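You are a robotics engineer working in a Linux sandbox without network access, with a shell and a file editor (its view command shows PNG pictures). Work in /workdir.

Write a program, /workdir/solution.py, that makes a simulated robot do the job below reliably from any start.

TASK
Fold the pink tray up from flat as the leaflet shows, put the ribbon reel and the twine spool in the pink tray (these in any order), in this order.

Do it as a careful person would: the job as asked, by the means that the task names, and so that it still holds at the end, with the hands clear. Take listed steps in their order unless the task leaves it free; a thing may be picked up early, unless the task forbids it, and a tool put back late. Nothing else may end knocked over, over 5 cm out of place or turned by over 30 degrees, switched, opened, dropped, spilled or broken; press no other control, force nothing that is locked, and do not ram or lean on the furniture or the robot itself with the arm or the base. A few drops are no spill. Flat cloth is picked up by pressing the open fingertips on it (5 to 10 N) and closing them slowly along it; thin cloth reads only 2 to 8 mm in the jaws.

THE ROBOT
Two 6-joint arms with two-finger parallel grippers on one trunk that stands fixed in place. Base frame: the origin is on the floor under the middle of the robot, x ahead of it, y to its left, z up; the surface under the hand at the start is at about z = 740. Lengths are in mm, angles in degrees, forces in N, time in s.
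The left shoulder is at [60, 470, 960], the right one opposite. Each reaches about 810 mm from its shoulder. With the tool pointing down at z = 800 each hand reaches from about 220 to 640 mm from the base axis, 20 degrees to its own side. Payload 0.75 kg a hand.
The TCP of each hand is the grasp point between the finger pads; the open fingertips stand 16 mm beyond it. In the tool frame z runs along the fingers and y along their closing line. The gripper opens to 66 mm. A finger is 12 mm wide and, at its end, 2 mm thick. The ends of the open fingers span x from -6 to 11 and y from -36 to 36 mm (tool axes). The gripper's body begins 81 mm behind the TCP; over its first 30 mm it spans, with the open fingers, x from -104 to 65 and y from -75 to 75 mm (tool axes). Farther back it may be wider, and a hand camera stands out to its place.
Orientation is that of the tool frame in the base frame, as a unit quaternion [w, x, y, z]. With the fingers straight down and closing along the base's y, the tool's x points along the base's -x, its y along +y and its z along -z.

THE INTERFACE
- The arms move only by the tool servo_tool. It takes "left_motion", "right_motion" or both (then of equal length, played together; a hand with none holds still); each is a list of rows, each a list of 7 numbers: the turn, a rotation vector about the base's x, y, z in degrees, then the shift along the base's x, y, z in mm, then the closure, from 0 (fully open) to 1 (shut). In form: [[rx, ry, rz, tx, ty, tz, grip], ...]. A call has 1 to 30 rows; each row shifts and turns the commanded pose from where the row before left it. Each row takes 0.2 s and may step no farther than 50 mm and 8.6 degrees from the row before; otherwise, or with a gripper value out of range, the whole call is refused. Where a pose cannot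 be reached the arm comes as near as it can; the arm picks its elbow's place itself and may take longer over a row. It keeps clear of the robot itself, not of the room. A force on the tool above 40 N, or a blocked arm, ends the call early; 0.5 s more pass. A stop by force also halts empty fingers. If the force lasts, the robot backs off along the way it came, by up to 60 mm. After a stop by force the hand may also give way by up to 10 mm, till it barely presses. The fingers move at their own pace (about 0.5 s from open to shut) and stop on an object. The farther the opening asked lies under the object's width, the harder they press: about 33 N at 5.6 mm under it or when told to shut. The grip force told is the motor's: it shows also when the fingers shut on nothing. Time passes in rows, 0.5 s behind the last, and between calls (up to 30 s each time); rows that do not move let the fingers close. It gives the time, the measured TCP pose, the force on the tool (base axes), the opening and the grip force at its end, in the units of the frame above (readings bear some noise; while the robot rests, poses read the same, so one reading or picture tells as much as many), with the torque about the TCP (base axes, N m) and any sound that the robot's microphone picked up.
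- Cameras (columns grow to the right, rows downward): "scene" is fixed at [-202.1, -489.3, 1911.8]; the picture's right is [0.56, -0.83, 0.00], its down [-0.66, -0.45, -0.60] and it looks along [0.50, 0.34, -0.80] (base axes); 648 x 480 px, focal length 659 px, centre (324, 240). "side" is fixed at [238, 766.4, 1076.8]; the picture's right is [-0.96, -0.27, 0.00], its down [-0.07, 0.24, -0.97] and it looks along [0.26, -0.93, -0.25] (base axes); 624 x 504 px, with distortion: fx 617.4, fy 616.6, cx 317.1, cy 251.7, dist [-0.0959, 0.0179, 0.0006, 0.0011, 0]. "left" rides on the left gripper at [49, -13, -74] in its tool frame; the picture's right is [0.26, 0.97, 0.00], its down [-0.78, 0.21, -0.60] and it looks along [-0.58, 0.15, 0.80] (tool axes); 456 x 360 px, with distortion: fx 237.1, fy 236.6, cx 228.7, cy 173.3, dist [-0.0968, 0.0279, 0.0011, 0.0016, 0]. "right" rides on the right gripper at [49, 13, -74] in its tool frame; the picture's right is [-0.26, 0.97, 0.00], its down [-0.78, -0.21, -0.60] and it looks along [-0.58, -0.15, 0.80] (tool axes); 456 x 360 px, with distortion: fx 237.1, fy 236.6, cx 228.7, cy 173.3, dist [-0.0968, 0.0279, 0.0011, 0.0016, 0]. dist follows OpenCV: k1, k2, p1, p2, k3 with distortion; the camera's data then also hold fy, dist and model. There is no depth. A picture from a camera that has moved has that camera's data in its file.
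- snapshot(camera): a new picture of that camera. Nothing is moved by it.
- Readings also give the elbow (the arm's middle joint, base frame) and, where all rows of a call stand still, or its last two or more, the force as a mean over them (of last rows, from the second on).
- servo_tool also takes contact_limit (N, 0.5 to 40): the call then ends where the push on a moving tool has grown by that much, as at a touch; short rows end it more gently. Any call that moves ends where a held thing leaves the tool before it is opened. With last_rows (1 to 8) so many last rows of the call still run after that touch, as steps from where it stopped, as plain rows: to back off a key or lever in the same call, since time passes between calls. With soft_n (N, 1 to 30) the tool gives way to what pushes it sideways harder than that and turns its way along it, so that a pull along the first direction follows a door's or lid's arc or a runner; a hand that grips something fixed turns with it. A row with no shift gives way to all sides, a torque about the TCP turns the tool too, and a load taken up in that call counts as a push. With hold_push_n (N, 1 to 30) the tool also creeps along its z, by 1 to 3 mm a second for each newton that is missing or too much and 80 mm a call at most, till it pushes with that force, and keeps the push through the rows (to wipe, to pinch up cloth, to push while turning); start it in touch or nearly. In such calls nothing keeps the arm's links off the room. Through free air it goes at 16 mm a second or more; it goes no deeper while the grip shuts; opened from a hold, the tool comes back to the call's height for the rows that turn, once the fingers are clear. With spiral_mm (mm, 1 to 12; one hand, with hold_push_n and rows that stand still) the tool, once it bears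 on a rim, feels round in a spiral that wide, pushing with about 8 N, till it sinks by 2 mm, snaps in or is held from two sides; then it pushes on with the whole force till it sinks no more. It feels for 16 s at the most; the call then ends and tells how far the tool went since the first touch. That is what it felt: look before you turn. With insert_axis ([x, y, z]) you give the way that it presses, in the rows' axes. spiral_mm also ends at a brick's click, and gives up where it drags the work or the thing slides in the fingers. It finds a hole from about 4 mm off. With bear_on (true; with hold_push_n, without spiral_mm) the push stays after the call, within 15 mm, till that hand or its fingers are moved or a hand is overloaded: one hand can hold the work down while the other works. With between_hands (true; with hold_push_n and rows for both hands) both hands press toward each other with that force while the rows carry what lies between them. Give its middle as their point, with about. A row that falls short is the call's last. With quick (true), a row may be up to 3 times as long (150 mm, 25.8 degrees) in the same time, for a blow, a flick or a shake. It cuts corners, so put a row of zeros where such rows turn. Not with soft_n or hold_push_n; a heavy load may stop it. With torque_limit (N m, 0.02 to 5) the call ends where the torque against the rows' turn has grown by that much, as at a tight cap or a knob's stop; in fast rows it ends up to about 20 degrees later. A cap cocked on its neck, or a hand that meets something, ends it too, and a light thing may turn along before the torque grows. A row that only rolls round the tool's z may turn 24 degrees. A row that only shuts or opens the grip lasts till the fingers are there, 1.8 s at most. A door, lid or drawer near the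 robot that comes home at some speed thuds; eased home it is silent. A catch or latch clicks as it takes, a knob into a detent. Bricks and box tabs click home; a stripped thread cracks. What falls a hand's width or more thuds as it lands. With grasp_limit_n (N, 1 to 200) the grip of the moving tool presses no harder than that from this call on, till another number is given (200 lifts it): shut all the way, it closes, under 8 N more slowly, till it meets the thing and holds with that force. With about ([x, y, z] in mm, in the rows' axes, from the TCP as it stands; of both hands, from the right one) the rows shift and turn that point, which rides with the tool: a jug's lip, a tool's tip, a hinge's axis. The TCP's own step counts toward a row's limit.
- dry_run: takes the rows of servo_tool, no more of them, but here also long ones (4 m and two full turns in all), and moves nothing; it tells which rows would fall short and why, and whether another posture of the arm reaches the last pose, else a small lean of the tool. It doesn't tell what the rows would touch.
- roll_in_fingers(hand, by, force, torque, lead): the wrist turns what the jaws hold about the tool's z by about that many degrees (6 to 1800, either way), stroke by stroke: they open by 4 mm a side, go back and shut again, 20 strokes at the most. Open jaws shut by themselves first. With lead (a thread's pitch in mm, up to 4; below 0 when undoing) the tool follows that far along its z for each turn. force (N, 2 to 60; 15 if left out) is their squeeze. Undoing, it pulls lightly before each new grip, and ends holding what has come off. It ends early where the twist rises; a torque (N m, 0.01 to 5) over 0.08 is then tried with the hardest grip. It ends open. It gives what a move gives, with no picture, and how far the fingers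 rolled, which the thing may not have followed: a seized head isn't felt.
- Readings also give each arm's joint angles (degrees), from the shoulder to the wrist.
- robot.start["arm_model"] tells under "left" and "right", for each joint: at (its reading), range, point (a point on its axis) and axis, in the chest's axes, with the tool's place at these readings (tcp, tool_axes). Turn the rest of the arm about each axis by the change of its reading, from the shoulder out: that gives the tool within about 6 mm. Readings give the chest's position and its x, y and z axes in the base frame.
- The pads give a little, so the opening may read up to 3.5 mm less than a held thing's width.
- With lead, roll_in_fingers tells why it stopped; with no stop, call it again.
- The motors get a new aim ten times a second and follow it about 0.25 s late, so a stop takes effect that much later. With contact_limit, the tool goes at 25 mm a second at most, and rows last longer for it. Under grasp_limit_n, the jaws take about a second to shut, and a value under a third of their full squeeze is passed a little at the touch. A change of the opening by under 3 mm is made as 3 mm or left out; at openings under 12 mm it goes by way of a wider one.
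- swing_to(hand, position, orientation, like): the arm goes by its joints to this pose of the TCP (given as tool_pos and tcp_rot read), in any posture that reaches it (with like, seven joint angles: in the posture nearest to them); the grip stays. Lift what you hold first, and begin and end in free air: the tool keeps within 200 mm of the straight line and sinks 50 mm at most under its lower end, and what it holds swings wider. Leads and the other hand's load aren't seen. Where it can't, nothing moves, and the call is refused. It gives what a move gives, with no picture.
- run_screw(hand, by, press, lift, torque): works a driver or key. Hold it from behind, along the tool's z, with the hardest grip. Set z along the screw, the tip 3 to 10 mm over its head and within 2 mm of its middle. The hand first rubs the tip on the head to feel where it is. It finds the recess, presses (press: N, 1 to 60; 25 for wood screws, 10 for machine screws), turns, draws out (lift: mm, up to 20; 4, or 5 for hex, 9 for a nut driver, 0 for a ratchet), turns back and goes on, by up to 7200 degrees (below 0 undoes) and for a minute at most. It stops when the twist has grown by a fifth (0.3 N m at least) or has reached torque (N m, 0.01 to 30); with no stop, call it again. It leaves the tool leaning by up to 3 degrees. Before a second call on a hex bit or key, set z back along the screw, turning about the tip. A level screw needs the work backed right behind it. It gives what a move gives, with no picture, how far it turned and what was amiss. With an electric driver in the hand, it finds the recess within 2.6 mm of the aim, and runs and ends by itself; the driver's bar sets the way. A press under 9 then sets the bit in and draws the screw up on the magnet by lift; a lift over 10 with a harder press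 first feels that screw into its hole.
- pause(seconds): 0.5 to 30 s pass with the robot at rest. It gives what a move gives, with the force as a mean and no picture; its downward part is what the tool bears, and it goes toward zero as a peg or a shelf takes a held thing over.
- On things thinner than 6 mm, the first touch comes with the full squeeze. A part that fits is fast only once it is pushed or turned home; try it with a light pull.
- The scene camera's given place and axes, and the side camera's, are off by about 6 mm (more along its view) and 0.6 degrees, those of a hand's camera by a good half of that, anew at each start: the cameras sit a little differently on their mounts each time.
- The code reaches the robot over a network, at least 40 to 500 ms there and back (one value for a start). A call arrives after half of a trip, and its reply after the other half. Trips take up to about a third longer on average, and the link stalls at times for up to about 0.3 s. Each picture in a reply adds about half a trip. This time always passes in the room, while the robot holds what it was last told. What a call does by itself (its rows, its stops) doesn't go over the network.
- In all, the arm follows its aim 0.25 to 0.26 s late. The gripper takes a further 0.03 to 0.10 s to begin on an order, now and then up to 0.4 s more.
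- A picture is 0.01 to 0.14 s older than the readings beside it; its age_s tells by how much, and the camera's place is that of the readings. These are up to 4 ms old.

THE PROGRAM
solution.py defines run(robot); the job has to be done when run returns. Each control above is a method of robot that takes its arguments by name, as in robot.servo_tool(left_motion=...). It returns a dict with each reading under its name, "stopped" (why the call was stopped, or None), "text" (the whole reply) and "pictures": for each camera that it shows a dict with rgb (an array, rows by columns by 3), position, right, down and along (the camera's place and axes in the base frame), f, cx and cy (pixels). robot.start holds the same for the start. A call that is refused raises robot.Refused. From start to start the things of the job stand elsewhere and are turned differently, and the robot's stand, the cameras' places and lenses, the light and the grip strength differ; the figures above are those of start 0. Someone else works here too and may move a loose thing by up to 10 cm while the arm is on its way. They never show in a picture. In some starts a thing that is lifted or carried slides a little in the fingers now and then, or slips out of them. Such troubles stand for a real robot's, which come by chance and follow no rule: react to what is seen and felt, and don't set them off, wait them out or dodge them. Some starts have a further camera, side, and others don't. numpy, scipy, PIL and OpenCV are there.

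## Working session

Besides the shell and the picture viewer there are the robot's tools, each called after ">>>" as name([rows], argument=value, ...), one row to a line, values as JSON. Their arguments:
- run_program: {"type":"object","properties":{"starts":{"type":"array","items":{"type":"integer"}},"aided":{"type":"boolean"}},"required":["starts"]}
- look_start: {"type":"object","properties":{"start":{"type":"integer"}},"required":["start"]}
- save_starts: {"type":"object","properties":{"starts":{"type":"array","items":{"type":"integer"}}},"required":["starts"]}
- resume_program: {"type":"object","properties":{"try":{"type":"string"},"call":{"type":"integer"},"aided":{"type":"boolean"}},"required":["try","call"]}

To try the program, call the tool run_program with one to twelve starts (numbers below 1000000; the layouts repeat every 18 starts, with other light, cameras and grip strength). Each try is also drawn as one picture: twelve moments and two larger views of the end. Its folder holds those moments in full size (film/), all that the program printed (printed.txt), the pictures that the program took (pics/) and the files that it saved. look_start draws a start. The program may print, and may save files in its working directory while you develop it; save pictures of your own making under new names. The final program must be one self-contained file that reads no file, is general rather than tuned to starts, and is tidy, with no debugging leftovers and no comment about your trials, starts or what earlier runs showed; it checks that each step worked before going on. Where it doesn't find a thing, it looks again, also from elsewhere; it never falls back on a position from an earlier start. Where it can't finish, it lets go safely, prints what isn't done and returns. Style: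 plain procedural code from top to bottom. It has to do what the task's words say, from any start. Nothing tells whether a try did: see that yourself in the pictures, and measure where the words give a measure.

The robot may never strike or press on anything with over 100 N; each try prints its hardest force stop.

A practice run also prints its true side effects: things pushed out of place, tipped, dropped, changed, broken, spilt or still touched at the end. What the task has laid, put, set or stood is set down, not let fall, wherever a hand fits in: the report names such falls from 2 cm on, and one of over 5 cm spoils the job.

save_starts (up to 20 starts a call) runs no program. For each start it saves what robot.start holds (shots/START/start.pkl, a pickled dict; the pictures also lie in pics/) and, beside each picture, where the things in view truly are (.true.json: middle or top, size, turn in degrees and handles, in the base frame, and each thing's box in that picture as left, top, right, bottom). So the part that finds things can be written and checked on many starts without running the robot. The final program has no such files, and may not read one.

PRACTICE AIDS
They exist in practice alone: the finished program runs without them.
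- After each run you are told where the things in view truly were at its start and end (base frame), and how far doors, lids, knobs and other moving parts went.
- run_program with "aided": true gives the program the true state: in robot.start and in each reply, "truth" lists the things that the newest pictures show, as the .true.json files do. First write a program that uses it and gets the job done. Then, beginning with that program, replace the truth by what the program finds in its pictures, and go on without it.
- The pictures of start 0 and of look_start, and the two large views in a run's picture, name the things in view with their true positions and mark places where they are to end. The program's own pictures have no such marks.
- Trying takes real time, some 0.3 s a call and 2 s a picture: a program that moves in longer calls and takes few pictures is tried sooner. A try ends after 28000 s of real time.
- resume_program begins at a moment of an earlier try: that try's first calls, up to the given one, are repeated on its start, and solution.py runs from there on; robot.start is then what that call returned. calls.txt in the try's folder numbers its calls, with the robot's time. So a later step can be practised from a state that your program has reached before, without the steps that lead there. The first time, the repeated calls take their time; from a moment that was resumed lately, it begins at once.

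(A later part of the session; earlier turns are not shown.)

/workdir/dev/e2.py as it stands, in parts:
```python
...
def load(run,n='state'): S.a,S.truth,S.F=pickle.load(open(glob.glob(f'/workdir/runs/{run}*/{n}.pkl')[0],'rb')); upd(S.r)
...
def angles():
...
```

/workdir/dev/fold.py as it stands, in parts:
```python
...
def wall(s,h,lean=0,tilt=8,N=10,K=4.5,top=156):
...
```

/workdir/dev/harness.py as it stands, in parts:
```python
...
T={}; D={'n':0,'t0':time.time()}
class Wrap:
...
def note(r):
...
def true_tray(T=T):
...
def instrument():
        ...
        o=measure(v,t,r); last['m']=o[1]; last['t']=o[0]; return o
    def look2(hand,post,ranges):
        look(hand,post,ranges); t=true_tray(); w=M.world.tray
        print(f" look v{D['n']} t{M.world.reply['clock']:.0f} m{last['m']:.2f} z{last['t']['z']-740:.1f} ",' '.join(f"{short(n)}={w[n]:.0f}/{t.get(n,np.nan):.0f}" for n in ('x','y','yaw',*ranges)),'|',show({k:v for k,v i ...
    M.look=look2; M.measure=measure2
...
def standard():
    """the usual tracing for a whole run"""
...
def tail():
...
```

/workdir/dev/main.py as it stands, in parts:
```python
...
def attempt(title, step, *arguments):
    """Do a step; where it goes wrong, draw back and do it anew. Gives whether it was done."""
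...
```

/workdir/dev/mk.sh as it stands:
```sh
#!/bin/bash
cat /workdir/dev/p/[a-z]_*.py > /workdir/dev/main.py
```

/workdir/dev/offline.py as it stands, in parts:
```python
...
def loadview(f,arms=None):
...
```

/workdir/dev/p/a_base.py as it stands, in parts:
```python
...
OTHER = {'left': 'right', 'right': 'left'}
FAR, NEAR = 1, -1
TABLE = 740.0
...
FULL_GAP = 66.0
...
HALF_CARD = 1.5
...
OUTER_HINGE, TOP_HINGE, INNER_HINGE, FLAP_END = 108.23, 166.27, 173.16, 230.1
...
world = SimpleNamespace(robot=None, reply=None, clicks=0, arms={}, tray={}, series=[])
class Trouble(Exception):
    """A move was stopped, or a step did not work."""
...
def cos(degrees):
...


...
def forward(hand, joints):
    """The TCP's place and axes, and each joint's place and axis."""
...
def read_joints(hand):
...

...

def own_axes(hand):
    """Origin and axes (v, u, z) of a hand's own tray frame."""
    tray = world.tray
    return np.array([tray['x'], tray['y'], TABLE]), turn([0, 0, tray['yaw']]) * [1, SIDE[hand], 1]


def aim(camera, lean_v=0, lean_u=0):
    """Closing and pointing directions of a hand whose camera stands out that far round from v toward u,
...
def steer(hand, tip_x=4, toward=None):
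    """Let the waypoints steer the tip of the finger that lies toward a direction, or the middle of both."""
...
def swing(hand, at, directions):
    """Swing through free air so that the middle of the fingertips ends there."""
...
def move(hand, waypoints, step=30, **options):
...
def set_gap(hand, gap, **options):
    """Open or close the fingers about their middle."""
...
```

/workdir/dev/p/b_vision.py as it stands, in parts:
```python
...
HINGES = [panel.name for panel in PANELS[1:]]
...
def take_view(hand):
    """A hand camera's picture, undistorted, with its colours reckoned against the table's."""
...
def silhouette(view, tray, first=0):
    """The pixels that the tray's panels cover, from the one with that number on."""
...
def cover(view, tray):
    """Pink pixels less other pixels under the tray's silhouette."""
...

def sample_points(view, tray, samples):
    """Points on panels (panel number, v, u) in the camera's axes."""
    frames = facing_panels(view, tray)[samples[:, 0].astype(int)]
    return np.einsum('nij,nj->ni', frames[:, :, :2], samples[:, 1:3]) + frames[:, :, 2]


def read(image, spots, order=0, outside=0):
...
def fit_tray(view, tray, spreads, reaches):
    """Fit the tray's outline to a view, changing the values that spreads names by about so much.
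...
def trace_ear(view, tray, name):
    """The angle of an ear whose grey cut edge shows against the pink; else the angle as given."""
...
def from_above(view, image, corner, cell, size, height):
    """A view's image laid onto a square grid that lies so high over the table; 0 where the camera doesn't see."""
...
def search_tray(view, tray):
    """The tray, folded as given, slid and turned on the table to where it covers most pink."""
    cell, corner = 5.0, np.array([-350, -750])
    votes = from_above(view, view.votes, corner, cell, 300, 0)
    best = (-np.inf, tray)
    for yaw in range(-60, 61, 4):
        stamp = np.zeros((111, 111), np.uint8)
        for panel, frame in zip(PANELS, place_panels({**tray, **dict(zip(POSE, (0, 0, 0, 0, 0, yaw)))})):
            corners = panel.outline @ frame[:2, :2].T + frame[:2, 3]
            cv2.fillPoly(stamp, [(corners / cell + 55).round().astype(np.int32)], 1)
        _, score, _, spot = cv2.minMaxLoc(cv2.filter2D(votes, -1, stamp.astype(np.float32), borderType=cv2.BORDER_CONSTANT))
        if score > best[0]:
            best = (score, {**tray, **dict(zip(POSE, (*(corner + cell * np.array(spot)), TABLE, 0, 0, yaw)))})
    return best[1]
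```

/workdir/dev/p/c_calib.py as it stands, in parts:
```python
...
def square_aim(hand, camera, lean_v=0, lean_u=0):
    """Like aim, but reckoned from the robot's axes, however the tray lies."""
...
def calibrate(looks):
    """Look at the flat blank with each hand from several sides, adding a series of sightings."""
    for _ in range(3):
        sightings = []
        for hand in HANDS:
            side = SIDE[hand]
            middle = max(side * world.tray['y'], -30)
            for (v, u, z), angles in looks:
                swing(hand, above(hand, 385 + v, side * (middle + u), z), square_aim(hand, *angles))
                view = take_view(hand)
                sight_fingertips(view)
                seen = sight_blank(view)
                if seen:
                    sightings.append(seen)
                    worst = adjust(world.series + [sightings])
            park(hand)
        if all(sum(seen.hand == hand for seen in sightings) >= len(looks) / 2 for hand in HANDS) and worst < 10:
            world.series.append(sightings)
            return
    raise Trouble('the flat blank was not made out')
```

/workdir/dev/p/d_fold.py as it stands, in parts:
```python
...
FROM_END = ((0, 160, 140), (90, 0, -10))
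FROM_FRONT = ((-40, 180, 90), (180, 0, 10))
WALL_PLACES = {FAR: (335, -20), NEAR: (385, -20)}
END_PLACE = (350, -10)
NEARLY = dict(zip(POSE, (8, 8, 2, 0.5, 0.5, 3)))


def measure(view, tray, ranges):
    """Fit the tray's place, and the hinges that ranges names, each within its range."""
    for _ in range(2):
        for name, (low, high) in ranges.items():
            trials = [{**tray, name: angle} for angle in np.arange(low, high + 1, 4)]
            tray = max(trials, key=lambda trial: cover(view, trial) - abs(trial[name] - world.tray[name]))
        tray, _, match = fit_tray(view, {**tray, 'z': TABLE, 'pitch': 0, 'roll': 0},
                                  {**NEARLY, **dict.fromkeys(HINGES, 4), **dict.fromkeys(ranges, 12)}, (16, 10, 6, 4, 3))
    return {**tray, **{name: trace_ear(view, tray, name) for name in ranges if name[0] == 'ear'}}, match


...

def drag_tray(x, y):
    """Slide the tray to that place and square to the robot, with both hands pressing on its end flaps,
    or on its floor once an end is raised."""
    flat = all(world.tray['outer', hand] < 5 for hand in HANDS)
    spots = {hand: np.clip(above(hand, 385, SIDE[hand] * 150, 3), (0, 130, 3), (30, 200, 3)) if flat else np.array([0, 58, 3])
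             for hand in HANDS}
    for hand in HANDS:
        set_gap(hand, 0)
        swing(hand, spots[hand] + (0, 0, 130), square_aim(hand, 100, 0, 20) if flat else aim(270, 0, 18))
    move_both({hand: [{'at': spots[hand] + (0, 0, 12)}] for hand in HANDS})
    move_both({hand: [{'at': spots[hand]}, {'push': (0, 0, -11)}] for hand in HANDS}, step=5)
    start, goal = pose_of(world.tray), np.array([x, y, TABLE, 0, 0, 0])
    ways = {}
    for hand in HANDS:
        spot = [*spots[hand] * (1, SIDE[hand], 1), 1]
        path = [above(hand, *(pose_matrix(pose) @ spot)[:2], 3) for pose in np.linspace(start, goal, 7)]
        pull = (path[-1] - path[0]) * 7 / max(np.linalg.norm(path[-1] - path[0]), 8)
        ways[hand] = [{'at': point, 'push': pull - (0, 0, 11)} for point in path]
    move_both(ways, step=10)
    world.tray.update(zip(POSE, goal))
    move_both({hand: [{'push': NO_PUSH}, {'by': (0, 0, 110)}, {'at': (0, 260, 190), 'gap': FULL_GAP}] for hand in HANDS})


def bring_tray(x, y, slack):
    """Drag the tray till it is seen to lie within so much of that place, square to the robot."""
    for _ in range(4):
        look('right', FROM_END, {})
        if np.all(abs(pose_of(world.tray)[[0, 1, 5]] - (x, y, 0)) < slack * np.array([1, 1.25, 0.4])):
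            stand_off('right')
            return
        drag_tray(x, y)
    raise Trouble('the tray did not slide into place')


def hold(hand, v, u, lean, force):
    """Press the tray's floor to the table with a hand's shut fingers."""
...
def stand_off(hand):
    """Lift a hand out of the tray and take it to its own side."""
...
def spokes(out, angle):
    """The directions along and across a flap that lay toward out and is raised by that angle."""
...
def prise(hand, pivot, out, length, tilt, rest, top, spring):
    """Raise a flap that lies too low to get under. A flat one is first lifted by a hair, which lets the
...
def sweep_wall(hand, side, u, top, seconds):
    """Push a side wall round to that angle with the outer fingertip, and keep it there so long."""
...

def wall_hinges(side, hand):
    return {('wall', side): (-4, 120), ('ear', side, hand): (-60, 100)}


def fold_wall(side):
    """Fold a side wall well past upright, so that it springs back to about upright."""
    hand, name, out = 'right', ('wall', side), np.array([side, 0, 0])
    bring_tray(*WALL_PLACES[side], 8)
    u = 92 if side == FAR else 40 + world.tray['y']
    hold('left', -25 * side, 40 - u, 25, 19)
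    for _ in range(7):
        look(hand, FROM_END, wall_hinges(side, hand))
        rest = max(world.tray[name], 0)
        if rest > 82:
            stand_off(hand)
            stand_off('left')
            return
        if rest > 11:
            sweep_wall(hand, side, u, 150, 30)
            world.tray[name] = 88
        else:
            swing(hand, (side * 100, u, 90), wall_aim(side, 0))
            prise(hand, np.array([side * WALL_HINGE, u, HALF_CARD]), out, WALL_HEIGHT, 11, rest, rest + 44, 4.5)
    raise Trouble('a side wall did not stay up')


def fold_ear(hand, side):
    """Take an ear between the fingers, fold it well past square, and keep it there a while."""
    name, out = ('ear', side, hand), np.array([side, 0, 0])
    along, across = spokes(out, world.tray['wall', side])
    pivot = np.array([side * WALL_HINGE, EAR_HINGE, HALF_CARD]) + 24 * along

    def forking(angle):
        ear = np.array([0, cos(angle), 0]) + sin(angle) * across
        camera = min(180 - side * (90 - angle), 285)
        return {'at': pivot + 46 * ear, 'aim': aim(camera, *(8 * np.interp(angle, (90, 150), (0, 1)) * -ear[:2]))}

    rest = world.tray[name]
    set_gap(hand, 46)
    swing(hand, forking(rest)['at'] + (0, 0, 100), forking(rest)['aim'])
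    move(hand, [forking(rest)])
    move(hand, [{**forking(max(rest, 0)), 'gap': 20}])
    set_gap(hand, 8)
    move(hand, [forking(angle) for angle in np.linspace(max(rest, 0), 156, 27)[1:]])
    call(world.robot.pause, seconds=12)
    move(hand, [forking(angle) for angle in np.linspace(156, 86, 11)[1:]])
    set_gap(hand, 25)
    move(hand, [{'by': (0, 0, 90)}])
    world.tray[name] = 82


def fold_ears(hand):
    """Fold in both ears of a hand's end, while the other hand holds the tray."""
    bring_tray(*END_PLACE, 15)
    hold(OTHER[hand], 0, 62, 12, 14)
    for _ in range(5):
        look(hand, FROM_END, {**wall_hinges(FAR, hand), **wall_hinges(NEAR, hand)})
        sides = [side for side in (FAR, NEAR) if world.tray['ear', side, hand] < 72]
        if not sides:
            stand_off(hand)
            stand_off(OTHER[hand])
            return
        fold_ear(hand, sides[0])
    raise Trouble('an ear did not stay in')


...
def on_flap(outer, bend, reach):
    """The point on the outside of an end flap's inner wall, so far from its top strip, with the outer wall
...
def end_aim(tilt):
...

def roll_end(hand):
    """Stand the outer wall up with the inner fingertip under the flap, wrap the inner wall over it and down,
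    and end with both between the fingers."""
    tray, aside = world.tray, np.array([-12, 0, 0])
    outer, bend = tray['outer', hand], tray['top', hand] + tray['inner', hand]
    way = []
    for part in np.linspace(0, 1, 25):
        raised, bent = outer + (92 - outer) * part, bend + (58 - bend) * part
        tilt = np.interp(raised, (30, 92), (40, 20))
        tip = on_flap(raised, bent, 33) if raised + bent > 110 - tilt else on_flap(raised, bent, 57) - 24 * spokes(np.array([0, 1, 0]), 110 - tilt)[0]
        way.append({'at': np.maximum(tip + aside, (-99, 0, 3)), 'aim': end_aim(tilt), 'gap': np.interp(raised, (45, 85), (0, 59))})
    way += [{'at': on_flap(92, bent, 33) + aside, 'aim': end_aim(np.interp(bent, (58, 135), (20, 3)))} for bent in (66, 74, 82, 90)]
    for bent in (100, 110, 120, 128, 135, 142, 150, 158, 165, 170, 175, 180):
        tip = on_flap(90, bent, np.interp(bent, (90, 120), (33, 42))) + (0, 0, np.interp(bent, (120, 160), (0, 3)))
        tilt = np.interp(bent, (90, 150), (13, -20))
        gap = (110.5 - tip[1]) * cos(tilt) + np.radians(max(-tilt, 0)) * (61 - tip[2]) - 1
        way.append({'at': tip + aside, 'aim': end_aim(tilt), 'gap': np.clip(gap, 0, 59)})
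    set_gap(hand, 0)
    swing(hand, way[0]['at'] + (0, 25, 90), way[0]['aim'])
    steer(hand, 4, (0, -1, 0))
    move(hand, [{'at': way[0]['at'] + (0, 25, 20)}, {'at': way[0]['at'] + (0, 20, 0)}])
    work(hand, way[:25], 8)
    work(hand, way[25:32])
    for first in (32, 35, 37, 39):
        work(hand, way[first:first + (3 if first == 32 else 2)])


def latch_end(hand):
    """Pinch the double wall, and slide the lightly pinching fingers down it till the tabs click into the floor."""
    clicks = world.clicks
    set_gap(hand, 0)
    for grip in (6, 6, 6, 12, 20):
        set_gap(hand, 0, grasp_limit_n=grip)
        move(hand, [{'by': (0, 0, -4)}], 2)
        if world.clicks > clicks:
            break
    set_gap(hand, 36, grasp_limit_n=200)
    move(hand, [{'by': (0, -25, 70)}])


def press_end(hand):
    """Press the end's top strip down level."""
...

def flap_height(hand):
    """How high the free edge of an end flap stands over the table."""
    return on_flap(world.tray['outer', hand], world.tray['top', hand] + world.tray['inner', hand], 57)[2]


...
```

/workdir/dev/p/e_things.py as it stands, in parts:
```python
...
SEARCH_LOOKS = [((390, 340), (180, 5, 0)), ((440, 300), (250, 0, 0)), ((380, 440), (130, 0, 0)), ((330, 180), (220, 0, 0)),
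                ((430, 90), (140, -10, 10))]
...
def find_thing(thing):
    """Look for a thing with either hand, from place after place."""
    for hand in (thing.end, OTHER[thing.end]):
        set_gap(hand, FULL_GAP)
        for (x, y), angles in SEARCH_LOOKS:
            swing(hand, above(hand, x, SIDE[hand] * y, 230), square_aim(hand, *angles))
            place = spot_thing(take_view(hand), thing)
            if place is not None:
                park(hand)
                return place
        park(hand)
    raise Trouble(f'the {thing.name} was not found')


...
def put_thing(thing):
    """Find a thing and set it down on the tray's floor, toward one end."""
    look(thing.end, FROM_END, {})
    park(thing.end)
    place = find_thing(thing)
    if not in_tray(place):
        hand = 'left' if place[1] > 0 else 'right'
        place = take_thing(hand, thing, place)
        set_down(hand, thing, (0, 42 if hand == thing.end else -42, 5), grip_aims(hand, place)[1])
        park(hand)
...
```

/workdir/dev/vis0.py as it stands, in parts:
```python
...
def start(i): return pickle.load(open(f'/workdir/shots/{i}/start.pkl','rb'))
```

```bash
cd /workdir; python3 dev/rep.py 049_start1 356 430 right | cut -c1-150 | awk 'NR>=4 && NR<=26'; echo;  python3 dev/rep.py 051_start1 352 432 right | cut -c1-150 | awk 'NR>=4 && NR<=27'; sed -n 1,60p dev/body.py
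```

```text
servo 361.6 x=351 y=-13 enL=-27 wn=91 enR=-27 efR=-11 efL=-30 wf=92 |r [418 -162 36] e[2 -1 1] F[10 6 -3] g20
servo 362.8 x=351 y=-13 enL=-27 wn=91 enR=-27 efR=-5 efL=-30 wf=92 |r [419 -161 36] e[3 0 1] F[4 2 -1] g8
servo 368.6 x=351 y=-13 enL=-27 wn=91 enR=-27 efR=150 efL=-30 wf=87 |r [396 -73 33] e[-1 0 -1] F[-6 -6 2] g8
pause 381.1 x=351 y=-13 enL=-27 wn=91 enR=-27 efR=151 efL=-30 wf=85 |r [398 -72 33] e[0 1 -1] F[-4 -4 2] g8
servo 385.7 x=351 y=-13 enL=-27 wn=91 enR=-27 efR=90 efL=-30 wf=85 |r [371 -117 33] e[1 1 0] F[6 8 -4] g8
servo 386.9 x=351 y=-13 enL=-27 wn=91 enR=-27 efR=90 efL=-30 wf=85 |r [371 -117 33] e[1 1 0] F[2 3 -2] g25
servo 388.1 x=351 y=-13 enL=-27 wn=91 enR=-27 efR=90 efL=-30 wf=85 |r [370 -117 112] e[-0 1 -1] F[-1 -1 -5] g25
servo 389.3 x=351 y=-13 enL=-27 wn=91 enR=-27 efR=90 efL=-30 wf=85 |r [371 -117 113] e[1 1 0] F[4 5 0] g66
swing 391.1 x=351 y=-13 enL=-27 wn=91 enR=-27 efR=90 efL=-30 wf=85 |r [352 -170 139] e[-19 -52 26] F[7 8 -1] g66
servo 393.2 x=351 y=-13 enL=-27 wn=91 enR=-27 efR=90 efL=-30 wf=85 |r [352 -170 139] e[1 0 1] F[1 0 -0] g46
swing 396.6 x=351 y=-13 enL=-27 wn=91 enR=-27 efR=90 efL=-30 wf=85 |r [266 -156 125] e[-85 14 -13] F[5 7 -2] g46
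servo 397.8 x=351 y=-13 enL=-27 wn=91 enR=-27 efR=90 efL=-30 wf=85 |r [264 -158 35] e[-0 -1 -0] F[0 2 2] g46
servo 399.1 x=351 y=-13 enL=-27 wn=91 enR=-11 efR=90 efL=-30 wf=85 |r [283 -162 33] e[-2 0 -1] F[-5 -6 2] g20
servo 400.3 x=351 y=-13 enL=-27 wn=91 enR=-4 efR=90 efL=-30 wf=85 |r [283 -162 33] e[-2 0 -1] F[-1 0 -2] g8
servo 406.1 x=351 y=-13 enL=-27 wn=86 enR=148 efR=90 efL=-30 wf=85 |r [306 -75 34] e[2 -1 0] F[5 7 -2] g8
pause 418.7 x=351 y=-13 enL=-27 wn=84 enR=148 efR=90 efL=-30 wf=85 |r [304 -75 35] e[0 -2 0] F[3 4 -2] g8
servo 423.3 x=351 y=-13 enL=-27 wn=84 enR=89 efR=90 efL=-30 wf=85 |r [332 -118 33] e[0 1 -1] F[6 7 -4] g8
servo 424.5 x=351 y=-13 enL=-27 wn=84 enR=88 efR=90 efL=-30 wf=85 |r [331 -119 33] e[-0 -0 -1] F[-0 1 -1] g25
servo 425.6 x=351 y=-13 enL=-27 wn=84 enR=88 efR=90 efL=-30 wf=85 |r [331 -119 114] e[-0 0 -0] F[-1 1 -4] g25
servo 426.8 x=351 y=-13 enL=-27 wn=84 enR=88 efR=90 efL=-30 wf=85 |r [331 -120 114] e[-1 -1 1] F[-4 -6 -1] g66
swing 428.8 x=351 y=-13 enL=-27 wn=84 enR=88 efR=90 efL=-30 wf=85 |r [351 -170 138] e[19 -51 25] F[-2 -0 -4] g66

servo 358.8 x=351 y=-13 yaw=-1 enL=-24 wn=90 enR=-24 efR=-27 efL=-27 wf=91 |r [352 -171 137] e[1 1 -2] F[2 2 -2] g46
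swing 360.1 x=351 y=-13 yaw=-1 enL=-24 wn=90 enR=-24 efR=-27 efL=-27 wf=91 |r [439 -159 123] e[0 -1 -1] F[-7 -6 -0] g46
servo 361.4 x=351 y=-13 yaw=-1 enL=-24 wn=90 enR=-24 efR=-27 efL=-27 wf=91 |r [440 -158 22] e[2 0 -2] F[2 0 2] g46
servo 362.8 x=351 y=-13 yaw=-1 enL=-24 wn=90 enR=-24 efR=-14 efL=-27 wf=91 |r [421 -164 24] e[3 -1 1] F[7 6 -4] g20
servo 364.0 x=351 y=-13 yaw=-1 enL=-24 wn=90 enR=-24 efR=-9 efL=-27 wf=91 |r [421 -162 24] e[4 1 1] F[3 2 -1] g9
servo 370.3 x=351 y=-13 yaw=-1 enL=-24 wn=90 enR=-24 efR=147 efL=-27 wf=80 |r [396 -75 22] e[-3 -0 -1] F[-10 -8 4] g8
pause 382.9 x=352 y=-13 enL=-24 wn=90 enR=-24 efR=147 efL=-27 wf=80 |r [397 -74 22] e[-2 1 -1] F[-7 -6 4] g8
servo 387.4 x=352 y=-13 enL=-24 wn=90 enR=-24 efR=88 efL=-27 wf=81 |r [372 -120 23] e[1 0 -0] F[6 8 -4] g7
servo 388.6 x=352 y=-13 enL=-24 wn=90 enR=-24 efR=88 efL=-27 wf=81 |r [372 -121 22] e[1 -1 -1] F[0 -1 -1] g25
servo 389.8 x=352 y=-13 enL=-24 wn=90 enR=-24 efR=88 efL=-27 wf=81 |r [371 -121 113] e[-0 -1 0] F[-1 -0 -4] g25
servo 391.0 x=352 y=-13 enL=-24 wn=90 enR=-24 efR=88 efL=-27 wf=81 |r [371 -121 113] e[-0 -1 0] F[-1 -1 0] g65
swing 392.8 x=352 y=-13 enL=-24 wn=90 enR=-24 efR=88 efL=-27 wf=81 |r [353 -172 138] e[2 -0 0] F[7 7 -1] g65
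servo 395.1 x=352 y=-13 enL=-24 wn=90 enR=-24 efR=88 efL=-27 wf=81 |r [352 -173 138] e[0 -1 0] F[1 2 0] g46
swing 398.5 x=352 y=-13 enL=-24 wn=90 enR=-24 efR=88 efL=-27 wf=81 |r [268 -158 124] e[1 1 0] F[6 6 -1] g46
servo 399.8 x=352 y=-13 enL=-24 wn=90 enR=-24 efR=88 efL=-27 wf=81 |r [265 -161 23] e[-2 -2 -1] F[-0 -0 2] g46
servo 401.0 x=352 y=-13 enL=-24 wn=90 enR=-10 efR=88 efL=-27 wf=81 |r [284 -163 23] e[-2 -0 -1] F[-5 -5 2] g20
servo 402.2 x=352 y=-13 enL=-24 wn=90 enR=-3 efR=88 efL=-27 wf=81 |r [285 -163 22] e[-1 -1 -1] F[1 2 -2] g8
servo 408.0 x=352 y=-13 enL=-24 wn=83 enR=148 efR=88 efL=-27 wf=81 |r [308 -75 23] e[3 -1 -1] F[6 5 -3] g8
pause 420.6 x=351 y=-13 enL=-24 wn=82 enR=149 efR=88 efL=-27 wf=81 |r [306 -75 24] e[1 -1 0] F[2 3 -2] g8
servo 425.2 x=351 y=-13 enL=-24 wn=82 enR=89 efR=88 efL=-27 wf=81 |r [331 -118 24] e[-0 2 0] F[4 7 -4] g8
servo 426.4 x=351 y=-13 enL=-24 wn=82 enR=89 efR=88 efL=-27 wf=81 |r [331 -119 23] e[-1 1 -0] F[-0 -0 -1] g25
servo 427.5 x=351 y=-13 enL=-24 wn=82 enR=89 efR=88 efL=-27 wf=81 |r [331 -118 113] e[-0 1 -0] F[-0 0 -4] g25
servo 428.7 x=351 y=-13 enL=-24 wn=82 enR=89 efR=88 efL=-27 wf=81 |r [331 -119 114] e[-0 1 1] F[-2 -2 -1] g65
swing 430.7 x=351 y=-13 enL=-24 wn=82 enR=89 efR=88 efL=-27 wf=81 |r [352 -171 138] e[-0 1 0] F[-1 1 -4] g65
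import numpy as np
from scipy.spatial import cKDTree
def box(x,y,z,s=7):
    g=[np.linspace(a,b,max(2,int(abs(b-a)/s)+1)) for a,b in (x,y,z)]
    return np.stack(np.meshgrid(*g),-1).reshape(-1,3)
def body(h,g):
    P=[box((-25,25),(-75,75),(-110,-81)),box((-38,18),(-18,18),(-150,-95)),box((-22,22),(-22,22),(-230,-150)),box((-115,-60),(-22,22),(-130,-78)),box((-60,-30),(-15,15),(-145,-120)),box((44,66),np.array([-11,11])+(-14 if h=='left' else 14),(-93,-71))]
    for z in np.arange(18.5,-81,-6):
        k=min((18.5-z)/53,1)
        for s in (1,-1): P.append(box((-1-21*k,9+15*k),(s*33*(1-g),s*(33*(1-g)+2+18*k)),(z,z)))
    return np.vstack(P)
def gap(A,B):
    P=[p+body(h,g)@R.T for h,(p,R,g) in (('left',A),('right',B))]
    d,i=cKDTree(P[0]).query(P[1],distance_upper_bound=40); j=d.argmin()
    return d[j],(body('left',A[2])[min(i[j],len(P[0])-1)],body('right',B[2])[j])
```

```bash
cd /workdir; python3 - <<'E'
p='dev/p/b_vision.py'; s=open(p).read()
s=s.replace('''    cell, corner = 5.0, np.array([-350, -750])
    votes = from_above(view, view.votes, corner, cell, 300, 0)
''','''    cell, corner = 5.0, np.array([-200, -600])
    votes = from_above(view, view.votes, corner, cell, 240, 0)
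    within_reach = np.zeros(votes.shape, np.uint8)
    within_reach[55:185, 80:162] = 1
''').replace('''        _, score, _, spot = cv2.minMaxLoc(cv2.filter2D(votes, -1, stamp.astype(np.float32), borderType=cv2.BORDER_CONSTANT))
''','''        _, score, _, spot = cv2.minMaxLoc(cv2.filter2D(votes, -1, stamp.astype(np.float32)), within_reach)
''')
open(p,'w').write(s)

p='dev/p/d_fold.py'; s=open(p).read()
old=s[s.index("def measure("):s.index("def drag_tray")]
s=s.replace(old,'''def angles(name, low, high):
    return [{name: angle} for angle in range(low, high + 1, 4)]


def measure(view, tray, choices):
    """Fit the tray's place and some hinges. Each of the choices lists the angles that a part of it may have."""
    names = [name for shapes in choices for name in shapes[0]]
    for _ in range(2):
        for shapes in choices:
            tray = {**tray, **max(shapes, key=lambda shape: cover(view, {**tray, **shape})
                                  - sum(abs(angle - world.tray[name]) for name, angle in shape.items()))}
        tray, _, match = fit_tray(view, {**tray, 'z': TABLE, 'pitch': 0, 'roll': 0},
                                  {**NEARLY, **dict.fromkeys(HINGES, 4), **dict.fromkeys(names, 12)}, (16, 10, 6, 4, 3))
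    tray.update({name: trace_ear(view, tray, name) for name in names if name[0] == 'ear'})
    return {**world.tray, **{name: tray[name] for name in ('x', 'y', 'yaw', *names)}}, match


def look(hand, post, *choices):
    """Note the tray's place and the angles of the chosen hinges; where it isn't made out, look from higher up."""
    for rise in (0, 60, 120):
        set_gap(hand, FULL_GAP)
        swing(hand, np.add(post[0], (0, 0, rise)), aim(*post[1]))
        view = take_view(hand)
        tray, match = measure(view, world.tray, choices)
        if match < 0.6:
            tray, match = max((tray, match), measure(view, search_tray(view, tray), choices), key=lambda fit: cover(view, fit[0]))
        if match >= 0.5:
            world.tray = tray
            return
    raise Trouble('the tray was not made out')


''')
s=s.replace("else np.array([0, 58, 3])","else np.array([0, 48, 3])").replace("else aim(270, 0, 18))","else aim(270, 0, 15))")
s=s.replace("look('right', FROM_END, {})","look('right', FROM_END)")
s=s.replace("    return {('wall', side): (-4, 120), ('ear', side, hand): (-60, 100)}","    return angles(('wall', side), -4, 120), angles(('ear', side, hand), -60, 100)").replace("def wall_hinges","def wall_shapes")
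s=s.replace("look(hand, FROM_END, wall_hinges(side, hand))","look(hand, FROM_END, *wall_shapes(side, hand))").replace("look(hand, FROM_END, {**wall_hinges(FAR, hand), **wall_hinges(NEAR, hand)})","look(hand, FROM_END, *wall_shapes(FAR, hand), *wall_shapes(NEAR, hand))")
s=s.replace("+ 24 * along","+ 37 * along").replace("set_gap(hand, 8)","set_gap(hand, 10)").replace("(0, 0, 100), forking(rest)['aim']","(0, 0, 90), forking(rest)['aim']").replace("""(0, 0, 90)}])
    world.tray[name] = 82""","""(0, 0, 80)}])
    world.tray[name] = 82""")
old=s[s.index("def roll_end"):s.index("def latch_end")]
s=s.replace(old,'''def flap_shapes(hand):
    return [{('outer', hand): outer, ('top', hand): bend / 2, ('inner', hand): bend / 2}
            for outer in range(0, 91, 5) for bend in range(0, 181, 12)]


def flap(hand):
    """The angle of an end flap's outer wall, and how much further its inner wall is bent."""
    return world.tray['outer', hand], world.tray['top', hand] + world.tray['inner', hand]


def raising_way(outer, bend):
    """The way of the inner fingertip that stands the outer wall up. It pushes under an open flap;
    a flap that is hooked over already is pushed by the outer finger."""
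    out, way = np.array([0, 1, 0]), []
    for part in np.linspace(0, 1, 25):
        raised, bent = outer + (92 - outer) * part, bend + max(58 - bend, 0) * part
        tilt = np.interp(raised, (30, 92), (40, 20))
        gap = np.interp(raised, (45, 85), (0, 59))
        if outer + bend > 135:
            tilt, gap = np.interp(raised, (55, 92), (40, 20)), FULL_GAP
            tip = (0, OUTER_HINGE + HALF_CARD, 0) + 42 * spokes(out, raised)[0] + (gap + 1) * spokes(-out, tilt)[0]
        elif raised + bent > 110 - tilt:
            tip = on_flap(raised, bent, 33)
        else:
            tip = on_flap(raised, bent, 57) - 24 * spokes(out, 110 - tilt)[0]
        way.append({'at': np.maximum(tip, (0, 0, 3)) + ASIDE, 'aim': end_aim(tilt), 'gap': gap})
    return way


def wrapping_way(bend):
    """The way of the inner fingertip that wraps the inner wall over the ears, with the outer finger behind the outer wall."""
    way = [{'at': on_flap(92, bent, 33) + ASIDE, 'aim': end_aim(np.interp(bent, (58, 135), (20, 3)))}
           for bent in (66, 74, 82, 90) if bent > bend]
    for bent in (100, 110, 120, 128, 135, 142, 150, 158, 165, 170, 175, 180):
        tip = on_flap(90, bent, np.interp(bent, (90, 120), (33, 42))) + (0, 0, np.interp(bent, (120, 160), (0, 3)))
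        tilt = np.interp(bent, (90, 150), (13, -20))
        gap = (110.5 - tip[1]) * cos(tilt) + np.radians(max(-tilt, 0)) * (61 - tip[2]) - 1
        way.append({'at': tip + ASIDE, 'aim': end_aim(tilt), 'gap': np.clip(gap, 0, 59)})
    return way


def roll_end(hand):
    """Stand the outer wall up, wrap the inner wall over it and down, and end with both between the fingers."""
    raising, wrapping = raising_way(*flap(hand)), wrapping_way(flap(hand)[1])
    first = raising[0]
    set_gap(hand, first['gap'])
    swing(hand, first['at'] + (0, 25, 90), first['aim'])
    steer(hand, 4, (0, -1, 0))
    move(hand, [{'at': first['at'] + (0, 25, 20)}, {'at': first['at'] + (0, 20, 0)}])
    move(hand, raising, 8)
    for part in (wrapping[:-9], wrapping[-9:-6], wrapping[-6:-4], wrapping[-4:-2], wrapping[-2:]):
        move(hand, part, 6)
        if straying(hand) > 25:
            raise Trouble('the end flap resists')


''')
old=s[s.index("def flap_height"):]
s=s.replace(old,'''def stand_walls(hand):
    """Push upright the side walls, which lean out once their ears are in: else the ears stand in the flap's way."""
    for _ in range(3):
        look(hand, FROM_END, angles(('wall', FAR), 60, 100), angles(('wall', NEAR), 60, 100))
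        sides = [side for side in (FAR, NEAR) if world.tray['wall', side] < 86]
        if not sides:
            return
        for side in sides:
            sweep_wall(hand, side, 50, 95, 3)


def raise_flap(hand):
    """Prise an end flap up till a fingertip fits under it."""
    for _ in range(4):
        height = on_flap(*flap(hand), 57)[2]
        look(hand, (np.add(FROM_FRONT[0], (0, 0, 45 * (height > 40 or flap(hand)[0] > 30))), FROM_FRONT[1]), flap_shapes(hand))
        height = on_flap(*flap(hand), 57)[2]
        if height > 13 or flap(hand)[0] > 30:
            return
        swing(hand, (-12, 205, 100), aim(180, 0, 20))
        prise(hand, (0, 170, HALF_CARD) + ASIDE, np.array([0, 1, 0]), 60.1, 20, np.degrees(max(height, 0) / 60), 72, 1.5)
    raise Trouble('an end flap did not come up')


def fold_end(hand):
    """Roll an end flap over the ears and lock its tabs in the floor."""
    look(hand, FROM_END, flap_shapes(hand))
    stand_off(hand)
    stood, clicks = flap(hand)[0] > 82, world.clicks
    bring_tray(*END_PLACE, 15)
    hold(OTHER[hand], 25, 50, 15, 14)
    stand_walls(hand)
    raise_flap(hand)
    roll_end(hand)
    latch_end(hand)
    world.tray.update({('outer', hand): 90, ('top', hand): 90, ('inner', hand): 90})
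    stand_off(hand)
    stand_off(OTHER[hand])
    look(hand, FROM_END, flap_shapes(hand))
    if flap(hand)[0] <= 82 or not (stood or world.clicks > clicks):
        raise Trouble('an end did not lock')
    world.tray.update({('outer', hand): 90, ('top', hand): 90, ('inner', hand): 90})
    press_end(hand)
    stand_off(hand)
''')
s=s.replace("END_PLACE = (350, -10)\n","END_PLACE = (350, -10)\nASIDE = np.array([-12, 0, 0])\n")
open(p,'w').write(s)

p='dev/p/a_base.py'; s=open(p).read()
s=s.replace('''def own_axes(hand):''','''def straying(hand):
    """How far a hand is from where it should be."""
    arm = world.arms[hand]
    return np.linalg.norm(forward(hand, read_joints(hand) + arm.errors[:6])[0] - arm.place)


def own_axes(hand):''')
open(p,'w').write(s)
p='dev/p/e_things.py'; s=open(p).read()
s=s.replace("look(thing.end, FROM_END, {})","look(thing.end, FROM_END)").replace("for (x, y), angles in SEARCH_LOOKS","for (x, y), leans in SEARCH_LOOKS").replace("square_aim(hand, *angles))","square_aim(hand, *leans))")
open(p,'w').write(s)
p='dev/p/c_calib.py'; s=open(p).read()
s=s.replace("for (v, u, z), angles in looks","for (v, u, z), leans in looks").replace("square_aim(hand, *angles))","square_aim(hand, *leans))")
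open(p,'w').write(s)
p='dev/harness.py'; s=open(p).read()
s=s.replace("""    def look2(hand,post,ranges):
        look(hand,post,ranges); t=true_tray()""","""    def look2(hand,post,*ch):
        look(hand,post,*ch); ranges=[n for c in ch for n in c[0]]; t=true_tray()""").replace(" z{last['t']['z']-740:.1f} ","")
open(p,'w').write(s)
E
dev/mk.sh
cat > /tmp/s2.py <<'E'
import sys; sys.path.insert(0,'/workdir/dev')
from offline import *
import time
for r,ns in (('051_start1',(48,49,50,52,55)),('051_start2',(48,49,50,52,53,56,58,59)),('051_start4',(48,49,50,52,53,55)),('051_start8',(49,50,51,53,55)),('050_start1',(4,8))):
  for n in ns:
    v,d=loadview(f'/workdir/runs/{r}/v{n:03d}.pkl'); t=true_tray(d['truth']); h=v.hand
    M.world.tray.update({k:a for k,a in t.items() if k not in M.POSE and k[0] in ('wall','ear')})
    t0=time.time(); tr,m=M.measure(v,M.world.tray,[M.flap_shapes(h)])
    f=lambda t:(t['outer',h],t['top',h]+t['inner',h])
    print(r[4:],n,f"m{m:.2f} {f(tr)[0]:.0f},{f(tr)[1]:.0f} / {f(t)[0]:.0f},{f(t)[1]:.0f} h{M.on_flap(*f(tr),57)[2]:.0f}/{M.on_flap(*f(t),57)[2]:.0f} dx{tr['x']-t['x']:.0f} dy{tr['y']-t['y']:.0f} {time.time()-t0:.1f}s")
E
python3 /tmp/s2.py
```

```text
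start1 48 m0.83 0,-1 / 0,0 h-1/0 dx-1 dy1 1.6s
start1 49 m0.79 10,-2 / 9,-0 h19/19 dx-0 dy1 1.8s
start1 50 m0.89 54,99 / 53,99 h83/82 dx-0 dy2 1.6s
start1 52 m0.53 54,97 / 53,99 h84/82 dx-1 dy2 1.8s
start1 55 m0.55 46,97 / 44,99 h86/84 dx-1 dy2 1.5s
start2 48 m0.86 1,-3 / 0,0 h-1/0 dx2 dy4 1.4s
start2 49 m0.91 10,-1 / 9,1 h20/21 dx1 dy3 1.4s
start2 50 m0.80 52,104 / 51,105 h79/78 dx3 dy5 1.7s
start2 52 m0.57 52,103 / 51,105 h80/78 dx2 dy5 1.5s
start2 53 m0.58 59,142 / 15,104 h38/73 dx-4 dy43 1.6s
start2 56 m0.88 13,106 / 16,104 h71/74 dx2 dy3 1.7s
start2 58 m1.00 24,104 / 25,104 h78/78 dx2 dy5 1.4s
start2 59 m0.90 24,107 / 25,105 h76/77 dx3 dy6 1.6s
start4 48 m0.90 1,-2 / 0,0 h-1/0 dx3 dy4 1.4s
start4 49 m0.87 10,-2 / 10,-0 h20/20 dx2 dy4 1.7s
start4 50 m0.90 52,104 / 51,104 h79/78 dx4 dy7 1.6s
start4 52 m0.53 53,102 / 51,104 h80/78 dx4 dy7 1.5s
start4 53 m0.89 44,104 / 43,104 h80/80 dx5 dy6 1.8s
start4 55 m0.80 45,102 / 43,104 h82/80 dx3 dy6 1.4s
start8 49 m0.84 -0,-1 / 0,0 h-1/0 dx-2 dy4 1.5s
start8 50 m0.88 9,-1 / 10,-0 h19/20 dx-2 dy3 1.1s
start8 51 m0.84 53,103 / 51,105 h79/78 dx-1 dy8 1.0s
start8 53 m0.60 51,103 / 51,105 h80/78 dx-2 dy5 1.1s
start8 55 m0.53 47,106 / 49,105 h78/79 dx-2 dy4 1.5s
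start1 4 m0.76 91,180 / 90,179 h2/3 dx0 dy4 1.7s
start1 8 m0.70 90,180 / 90,179 h3/3 dx1 dy0 1.7s
```

```bash
cd /workdir; cat > /tmp/s2.py <<'E'
import sys; sys.path.insert(0,'/workdir/dev')
from offline import *
import time
rng=np.random.default_rng(0)
def agree(view,tray):
    m=M.silhouette(view,tray); near=cv2.dilate(m,np.ones((41,41),np.uint8))
    pink=view.votes>0
    return (pink&(m>0)).sum()/max(((pink&(near>0))|((m>0)&(view.votes<0))).sum(),3000)
G=[];B=[]
for r in ('051_start1','051_start2','051_start4','051_start8'):
  for n in range(30,54,2):
    v,d=loadview(f'/workdir/runs/{r}/v{n:03d}.pkl'); t=true_tray(d['truth'])
    M.world.tray.update({k:a for k,a in t.items() if k not in M.POSE}); base={**M.world.tray,'x':t['x'],'y':t['y'],'yaw':t['yaw']}
    good,m=M.measure(v,base,[]); G.append((round(agree(v,good),2),round(m,2)))
    a=rng.uniform(0,6.3); k=rng.uniform(20,100)
    tr,m=M.measure(v,{**base,'x':t['x']+k*np.cos(a),'y':t['y']+k*np.sin(a),'yaw':t['yaw']+rng.uniform(-20,20)},[])
    e=np.hypot(tr['x']-good['x'],tr['y']-good['y'])
    t2,m2=M.measure(v,M.search_tray(v,tr),[]); e2=np.hypot(t2['x']-good['x'],t2['y']-good['y'])
    if e>3: B.append((round(agree(v,tr),2),round(m,2),round(e)))
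    if e2>3: print('search',r,n,e2,agree(v,t2),m2)
print(sorted(G)); print(sorted(B)[-12:])
E
python3 /tmp/s2.py | sed 's/np.float64//g'
```

```text
search 051_start1 52 14.817522819362484 0.8161399963255558 0.016666666666666666
search 051_start2 52 21.810242233388628 0.8489079229122055 0.20754716981132076
search 051_start4 52 37.969203112305614 0.7906613435167505 0.136986301369863
[((0.94), (0.9)), ((0.95), (0.86)), ((0.96), (0.94)), ((0.97), (0.87)), ((0.97), (0.87)), ((0.97), (0.89)), ((0.97), (0.89)), ((0.97), (0.93)), ((0.97), (0.94)), ((0.97), (0.95)), ((0.97), (0.96)), ((0.97), (0.97)), ((0.98), (0.5)), ((0.98), (0.71)), ((0.98), (0.78)), ((0.98), (0.78)), ((0.98), (0.78)), ((0.98), (0.8)), ((0.98), (0.81)), ((0.98), (0.81)), ((0.98), (0.82)), ((0.98), (0.84)), ((0.98), (0.85)), ((0.98), (0.88)), ((0.98), (0.88)), ((0.98), (0.89)), ((0.98), (0.89)), ((0.98), (0.89)), ((0.98), (0.9)), ((0.98), (0.91)), ((0.98), (0.91)), ((0.98), (0.91)), ((0.98), (0.91)), ((0.98), (0.92)), ((0.98), (0.92)), ((0.98), (0.92)), ((0.98), (0.93)), ((0.98), (0.93)), ((0.98), (0.96)), ((0.99), (0.52)), ((0.99), (0.6)), ((0.99), (0.83)), ((0.99), (0.84)), ((0.99), (0.86)), ((0.99), (0.9)), ((0.99), (0.9)), ((0.99), (0.95)), ((0.99), (0.96))]
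[((0.7), (0.36), 21), ((0.71), (0.08), 68), ((0.71), (0.26), 31), ((0.73), (0.47), 60), ((0.76), (0.23), 19), ((0.76), (0.29), 44), ((0.77), (0.39), 57), ((0.79), (0.0), 63), ((0.8), (0.43), 18), ((0.82), (0.19), 24), ((0.83), (0.0), 60), ((0.83), (0.1), 50)]
```

```bash
cd /workdir; python3 - <<'E'
p='dev/p/b_vision.py'; s=open(p).read()
s=s.replace('''def sample_points(''','''def overlap(view, tray):
    """How well the tray's silhouette and the pink in and around it agree, from 0 to 1."""
    inside, pink = silhouette(view, tray), view.votes > 0
    near = cv2.dilate(inside, np.ones((41, 41), np.uint8))
    return (inside * pink).sum() / max((near * pink + inside * (view.votes < 0)).sum(), 3000)


def sample_points(''')
open(p,'w').write(s)
p='dev/p/d_fold.py'; s=open(p).read()
s=s.replace('''Each of the choices lists the angles that a part of it may have."""''','''Each of the choices lists the angles that a part of it may have.
    Gives the tray and how well it fits."""''').replace("*names)}}, match","*names)}}, overlap(view, tray) + match / 10")
old=s[s.index("        tray, match = measure(view, world.tray, choices)"):s.index("    raise Trouble('the tray was not made out')")]
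s=s.replace(old,'''        tray, quality = measure(view, world.tray, choices)
        for guess in (world.tray, tray):
            if quality < 0.99:
                tray, quality = max((tray, quality), measure(view, search_tray(view, guess), choices), key=lambda fit: fit[1])
        if quality > 0.93:
            world.tray = tray
            return
''')
open(p,'w').write(s)
E
dev/mk.sh; sed -i 's/m{last\[.m.\]:.2f}/m{last["q1"]:.2f}/; s/print(f" look v{D\[.n.\]} t{M.world.reply\[.clock.\]:.0f} m{last\["q1"\]:.2f}"/print(" look v%d t%.0f q%s"%(D["n"],M.world.reply["clock"],"+".join(last.pop("qs")))/; s/last\[.m.\]=o\[1\]; last\[.t.\]=o\[0\]/last.setdefault("qs",[]).append("%.2f"%o[1])/' dev/harness.py; grep -n 'qs' dev/harness.py; grep -n "withdrawn" runs/051_start[14]/printed.txt | head -8; for s in 1 4; do t=$(grep -m1 withdrawn runs/051_start$s/printed.txt | awk '{print substr($2,2)}'); awk -v t=$t '$2>t-3 && $2<t+3' runs/051_start$s/calls.txt; done
```

```text
60:        o=measure(v,t,r); last.setdefault("qs",[]).append("%.2f"%o[1]); return o
63:        print(" look v%d t%.0f q%s"%(D["n"],M.world.reply["clock"],"+".join(last.pop("qs"))),' '.join(f"{short(n)}={w[n]:.0f}/{t.get(n,np.nan):.0f}" for n in ('x','y','yaw',*ranges)),'|',show({k:v for k,v in t.items() if k not in('x','y','yaw',*ranges)}))
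runs/051_start1/printed.txt:33: withdrawn t636 x=348 y=4 yaw=-4 enL=88 tL=28 iL=71 oL=53 wn=85 enR=89 efR=87 efL=88 wf=85
runs/051_start1/printed.txt:40: withdrawn t690 x=347 y=11 yaw=-3 enL=88 tL=28 iL=71 oL=53 wn=90 enR=89 efR=87 efL=89 wf=91
runs/051_start1/printed.txt:46: withdrawn t739 x=346 y=-7 yaw=-2 enL=90 tL=28 iL=71 oL=44 wn=90 enR=77 efR=81 efL=92 wf=91
runs/051_start1/printed.txt:49: withdrawn t748 x=346 y=-7 yaw=-2 enL=90 tL=28 iL=71 oL=44 wn=90 enR=77 efR=81 efL=92 wf=91
runs/051_start4/printed.txt:33: withdrawn t704 x=349 y=-15 efL=90 oL=51 tL=34 wf=83 iL=70 enL=90 wn=83 enR=88 efR=88
runs/051_start4/printed.txt:40: withdrawn t787 x=354 y=-19 yaw=1 efL=91 oL=43 tL=34 wf=86 iL=70 enL=84 wn=87 enR=88 efR=88
runs/051_start4/printed.txt:47: withdrawn t844 x=349 y=201 yaw=-8 efL=90 oL=29 tL=21 wf=86 iL=20 enL=90 tR=1 iR=1 oR=2 wn=88 enR=87 efR=87
runs/051_start4/printed.txt:51: withdrawn t871 x=453 y=251 yaw=18 efL=90 oL=33 tL=27 wf=87 iL=36 enL=90 tR=1 iR=1 wn=88 enR=87 efR=87
288 634.5 s swing_to
289 636.4 s swing_to
290 637.5 s servo_tool
288 701.5 s swing_to
289 703.5 s swing_to
290 704.9 s servo_tool
291 706.6 s swing_to
292 706.9 s snapshot
```

```bash
cd /workdir; cat >> dev/harness.py <<'E'
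def drive(robot):
    """a whole run, or the rest of one that is resumed"""
    standard(); rb=Wrap(robot); clock=robot.start['clock']
    if clock>1:
        best=None
        for d in sorted(glob.glob('/workdir/runs/0*_start*/states.pkl')+glob.glob('/workdir/runs/1*_start*/states.pkl'))[-40:]:
            f=open(d,'rb'); done=[]
            while True:
                try: e=pickle.load(f)
                except Exception: break
                if e[0]=='done': done=list(e[3]['done'])
                elif e[1]<=clock+.05 and '_the_' in e[0]: done.append(e[0])
                if abs(e[1]-clock)<.06 and np.linalg.norm(e[2]['arms']['left'].place-robot.start['left_tool_pos'])<60: best=(d,e,list(done))
        d,e,done=best; print('resumed',d[14:-11],e[0],len(done))
        begin=M.begin; attempt=M.attempt
        def begin2(r):
            begin(r); vars(M.world).update(e[2]); T.update(e[3]); note(r.start)
            with open('states.pkl','ab') as f: pickle.dump(('done',-1,None,{'done':done}),f)
        M.begin=begin2; M.attempt=lambda title,*a: title.replace(' ','_') in done or attempt(title,*a)
    M.run(rb); tail()
E
cat > solution.py <<'E'
import sys; sys.path.insert(0,'/workdir/dev')
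from harness import *
def run(robot):
    drive(robot)
E
```

```text
(no output)
```

>>> resume_program(try="051_start4", call=289, aided=true)

```text
start 4: the program crashed; ended at 704 s after 0 calls; force stops 0; side effects: none; picture: runs/052_start4/film.png
truly, at the start (base frame, mm): pink tray middle [318.0, -91.0, 741.0], turned -68.0 degrees; ribbon reel middle [405.0, 260.0, 750.0], turned -64.0 degrees; pink tray inside top [322.0, -90.0, 743.0], turned -68.0 degrees; twine spool middle [386.0, -366.0, 755.0], turned 95.0 degrees; pink tray left back ear middle [355.0, 69.0, 741.0], turned to 0.0 degrees (shut 90.0, open 0.0); pink tray left outer wall middle [267.0, 36.0, 741.0], turned to 0.0 degrees (shut 90.0, open 0.0); pink tray left wall top middle [255.0, 66.0, 741.0], turned to 0.0 degrees (shut 90.0, open 0.0); pink tray back wall middle [407.0, -56.0, 741.0], turned to 0.0 degrees (shut 90.0, open 0.0); pink tray left inner wall middle [243.0, 96.0, 741.0], turned to 0.0 degrees (shut 90.0, open 0.0); pink tray left front ear middle [180.0, -2.0, 741.0], turned to 0.0 degrees (shut 90.0, open 0.0); pink tray right wall top middle [381.0, -249.0, 741.0], turned to 0.0 degrees (shut 90.0, open 0.0); pink tray right inner wall middle [393.0, -279.0, 741.0], turned to 0.0 degrees (shut 90.0, open 0.0); pink tray right outer wall middle [369.0, -219.0, 741.0], turned to 0.0 degrees (shut 90.0, open 0.0); pink tray front wall middle [229.0, -127.0, 741.0], turned to 0.0 degrees (shut 90.0, open 0.0); pink tray right front ear middle [281.0, -252.0, 741.0], turned to 0.0 degrees (shut 90.0, open 0.0); pink tray right back ear middle [456.0, -181.0, 741.0], turned to 0.0 degrees (shut 90.0, open 0.0)
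truly, at the end (base frame, mm): pink tray middle [349.0, -15.0, 741.0], turned -90.0 degrees; ribbon reel middle [405.0, 260.0, 750.0], turned -64.0 degrees; pink tray inside top [353.0, -15.0, 743.0], turned -90.0 degrees; twine spool middle [386.0, -366.0, 755.0], turned 95.0 degrees; pink tray right inner wall middle [349.0, -216.0, 742.0], turned to -0.1 degrees (shut 90.0, open 0.0); pink tray left wall top middle [349.0, 130.0, 790.0], turned to 34.1 degrees (shut 90.0, open 0.0); pink tray right wall top middle [349.0, -184.0, 742.0], turned to 0.1 degrees (shut 90.0, open 0.0); pink tray left inner wall middle [349.0, 105.0, 805.0], turned to 70.4 degrees (shut 90.0, open 0.0); pink tray right back ear middle [389.0, -121.0, 773.0], turned to 87.9 degrees (shut 90.0, open 0.0); pink tray right outer wall middle [349.0, -152.0, 742.0], turned to 0.1 degrees (shut 90.0, open 0.0); pink tray right front ear middle [309.0, -121.0, 773.0], turned to 87.7 degrees (shut 90.0, open 0.0); pink tray left outer wall middle [349.0, 112.0, 764.0], turned to 51.1 degrees (shut 90.0, open 0.0); pink tray left back ear middle [389.0, 91.0, 773.0], turned to 89.5 degrees (shut 90.0, open 0.0); pink tray left front ear middle [309.0, 90.0, 773.0], turned to 89.5 degrees (shut 90.0, open 0.0); foam sticker f middle [490.0, -573.0, 754.0], turned -90.0 degrees; foam sticker p middle [568.0, -573.0, 754.0], turned -90.0 degrees
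truly, parts that move: pink tray left back ear turns from 90 (shut) to 0 (open) degrees: 0 at the start, -59.5 to 152 on the way, 89.5 at the end; pink tray left outer wall turns from 90 (shut) to 0 (open) degrees: 0 at the start, 0 to 93.5 on the way, 51.1 at the end; pink tray left wall top turns from 90 (shut) to 0 (open) degrees: 0 at the start, -0.3 to 60.5 on the way, 34.1 at the end; pink tray back wall turns from 90 (shut) to 0 (open) degrees: 0 at the start, 0 to 155.1 on the way, 83.2 at the end; pink tray left inner wall turns from 90 (shut) to 0 (open) degrees: 0 at the start, 0 to 121 on the way, 70.4 at the end; pink tray left front ear turns from 90 (shut) to 0 (open) degrees: 0 at the start, -58.8 to 150.9 on the way, 89.5 at the end; pink tray right wall top turns from 90 (shut) to 0 (open) degrees: 0 at the start, 0 to 0.2 on the way, 0.1 at the end; pink tray right inner wall turns from 90 (shut) to 0 (open) degrees: 0 at the start, -0.1 to 0 on the way, -0.1 at the end
Traceback (most recent call last):
  File "solution.py", line 4, in run
    drive(robot)
    ~~~~~^^^^^^^
  File "/workdir/dev/harness.py", line 119, in drive
    elif e[1]<=clock+.05 and '_the_' in e[0]: done.append(e[0])
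         ^^^^^^^^^^^^^^^
TypeError: '<=' not supported between instances of 'dict' and 'float'
```

```bash
cd /workdir; sed -i "s#for d in sorted(glob.glob('/workdir/runs/0\*_start\*/states.pkl')+glob.glob('/workdir/runs/1\*_start\*/states.pkl'))\[-40:\]:#for d in [x for x in sorted(glob.glob('/workdir/runs/*_start*/states.pkl')) if x[14:17]>='051'][-40:]:#" dev/harness.py; grep -n "states.pkl'))" dev/harness.py | cut -c1-170
```

```text
113:        for d in [x for x in sorted(glob.glob('/workdir/runs/*_start*/states.pkl')) if x[14:17]>='051'][-40:]:
```

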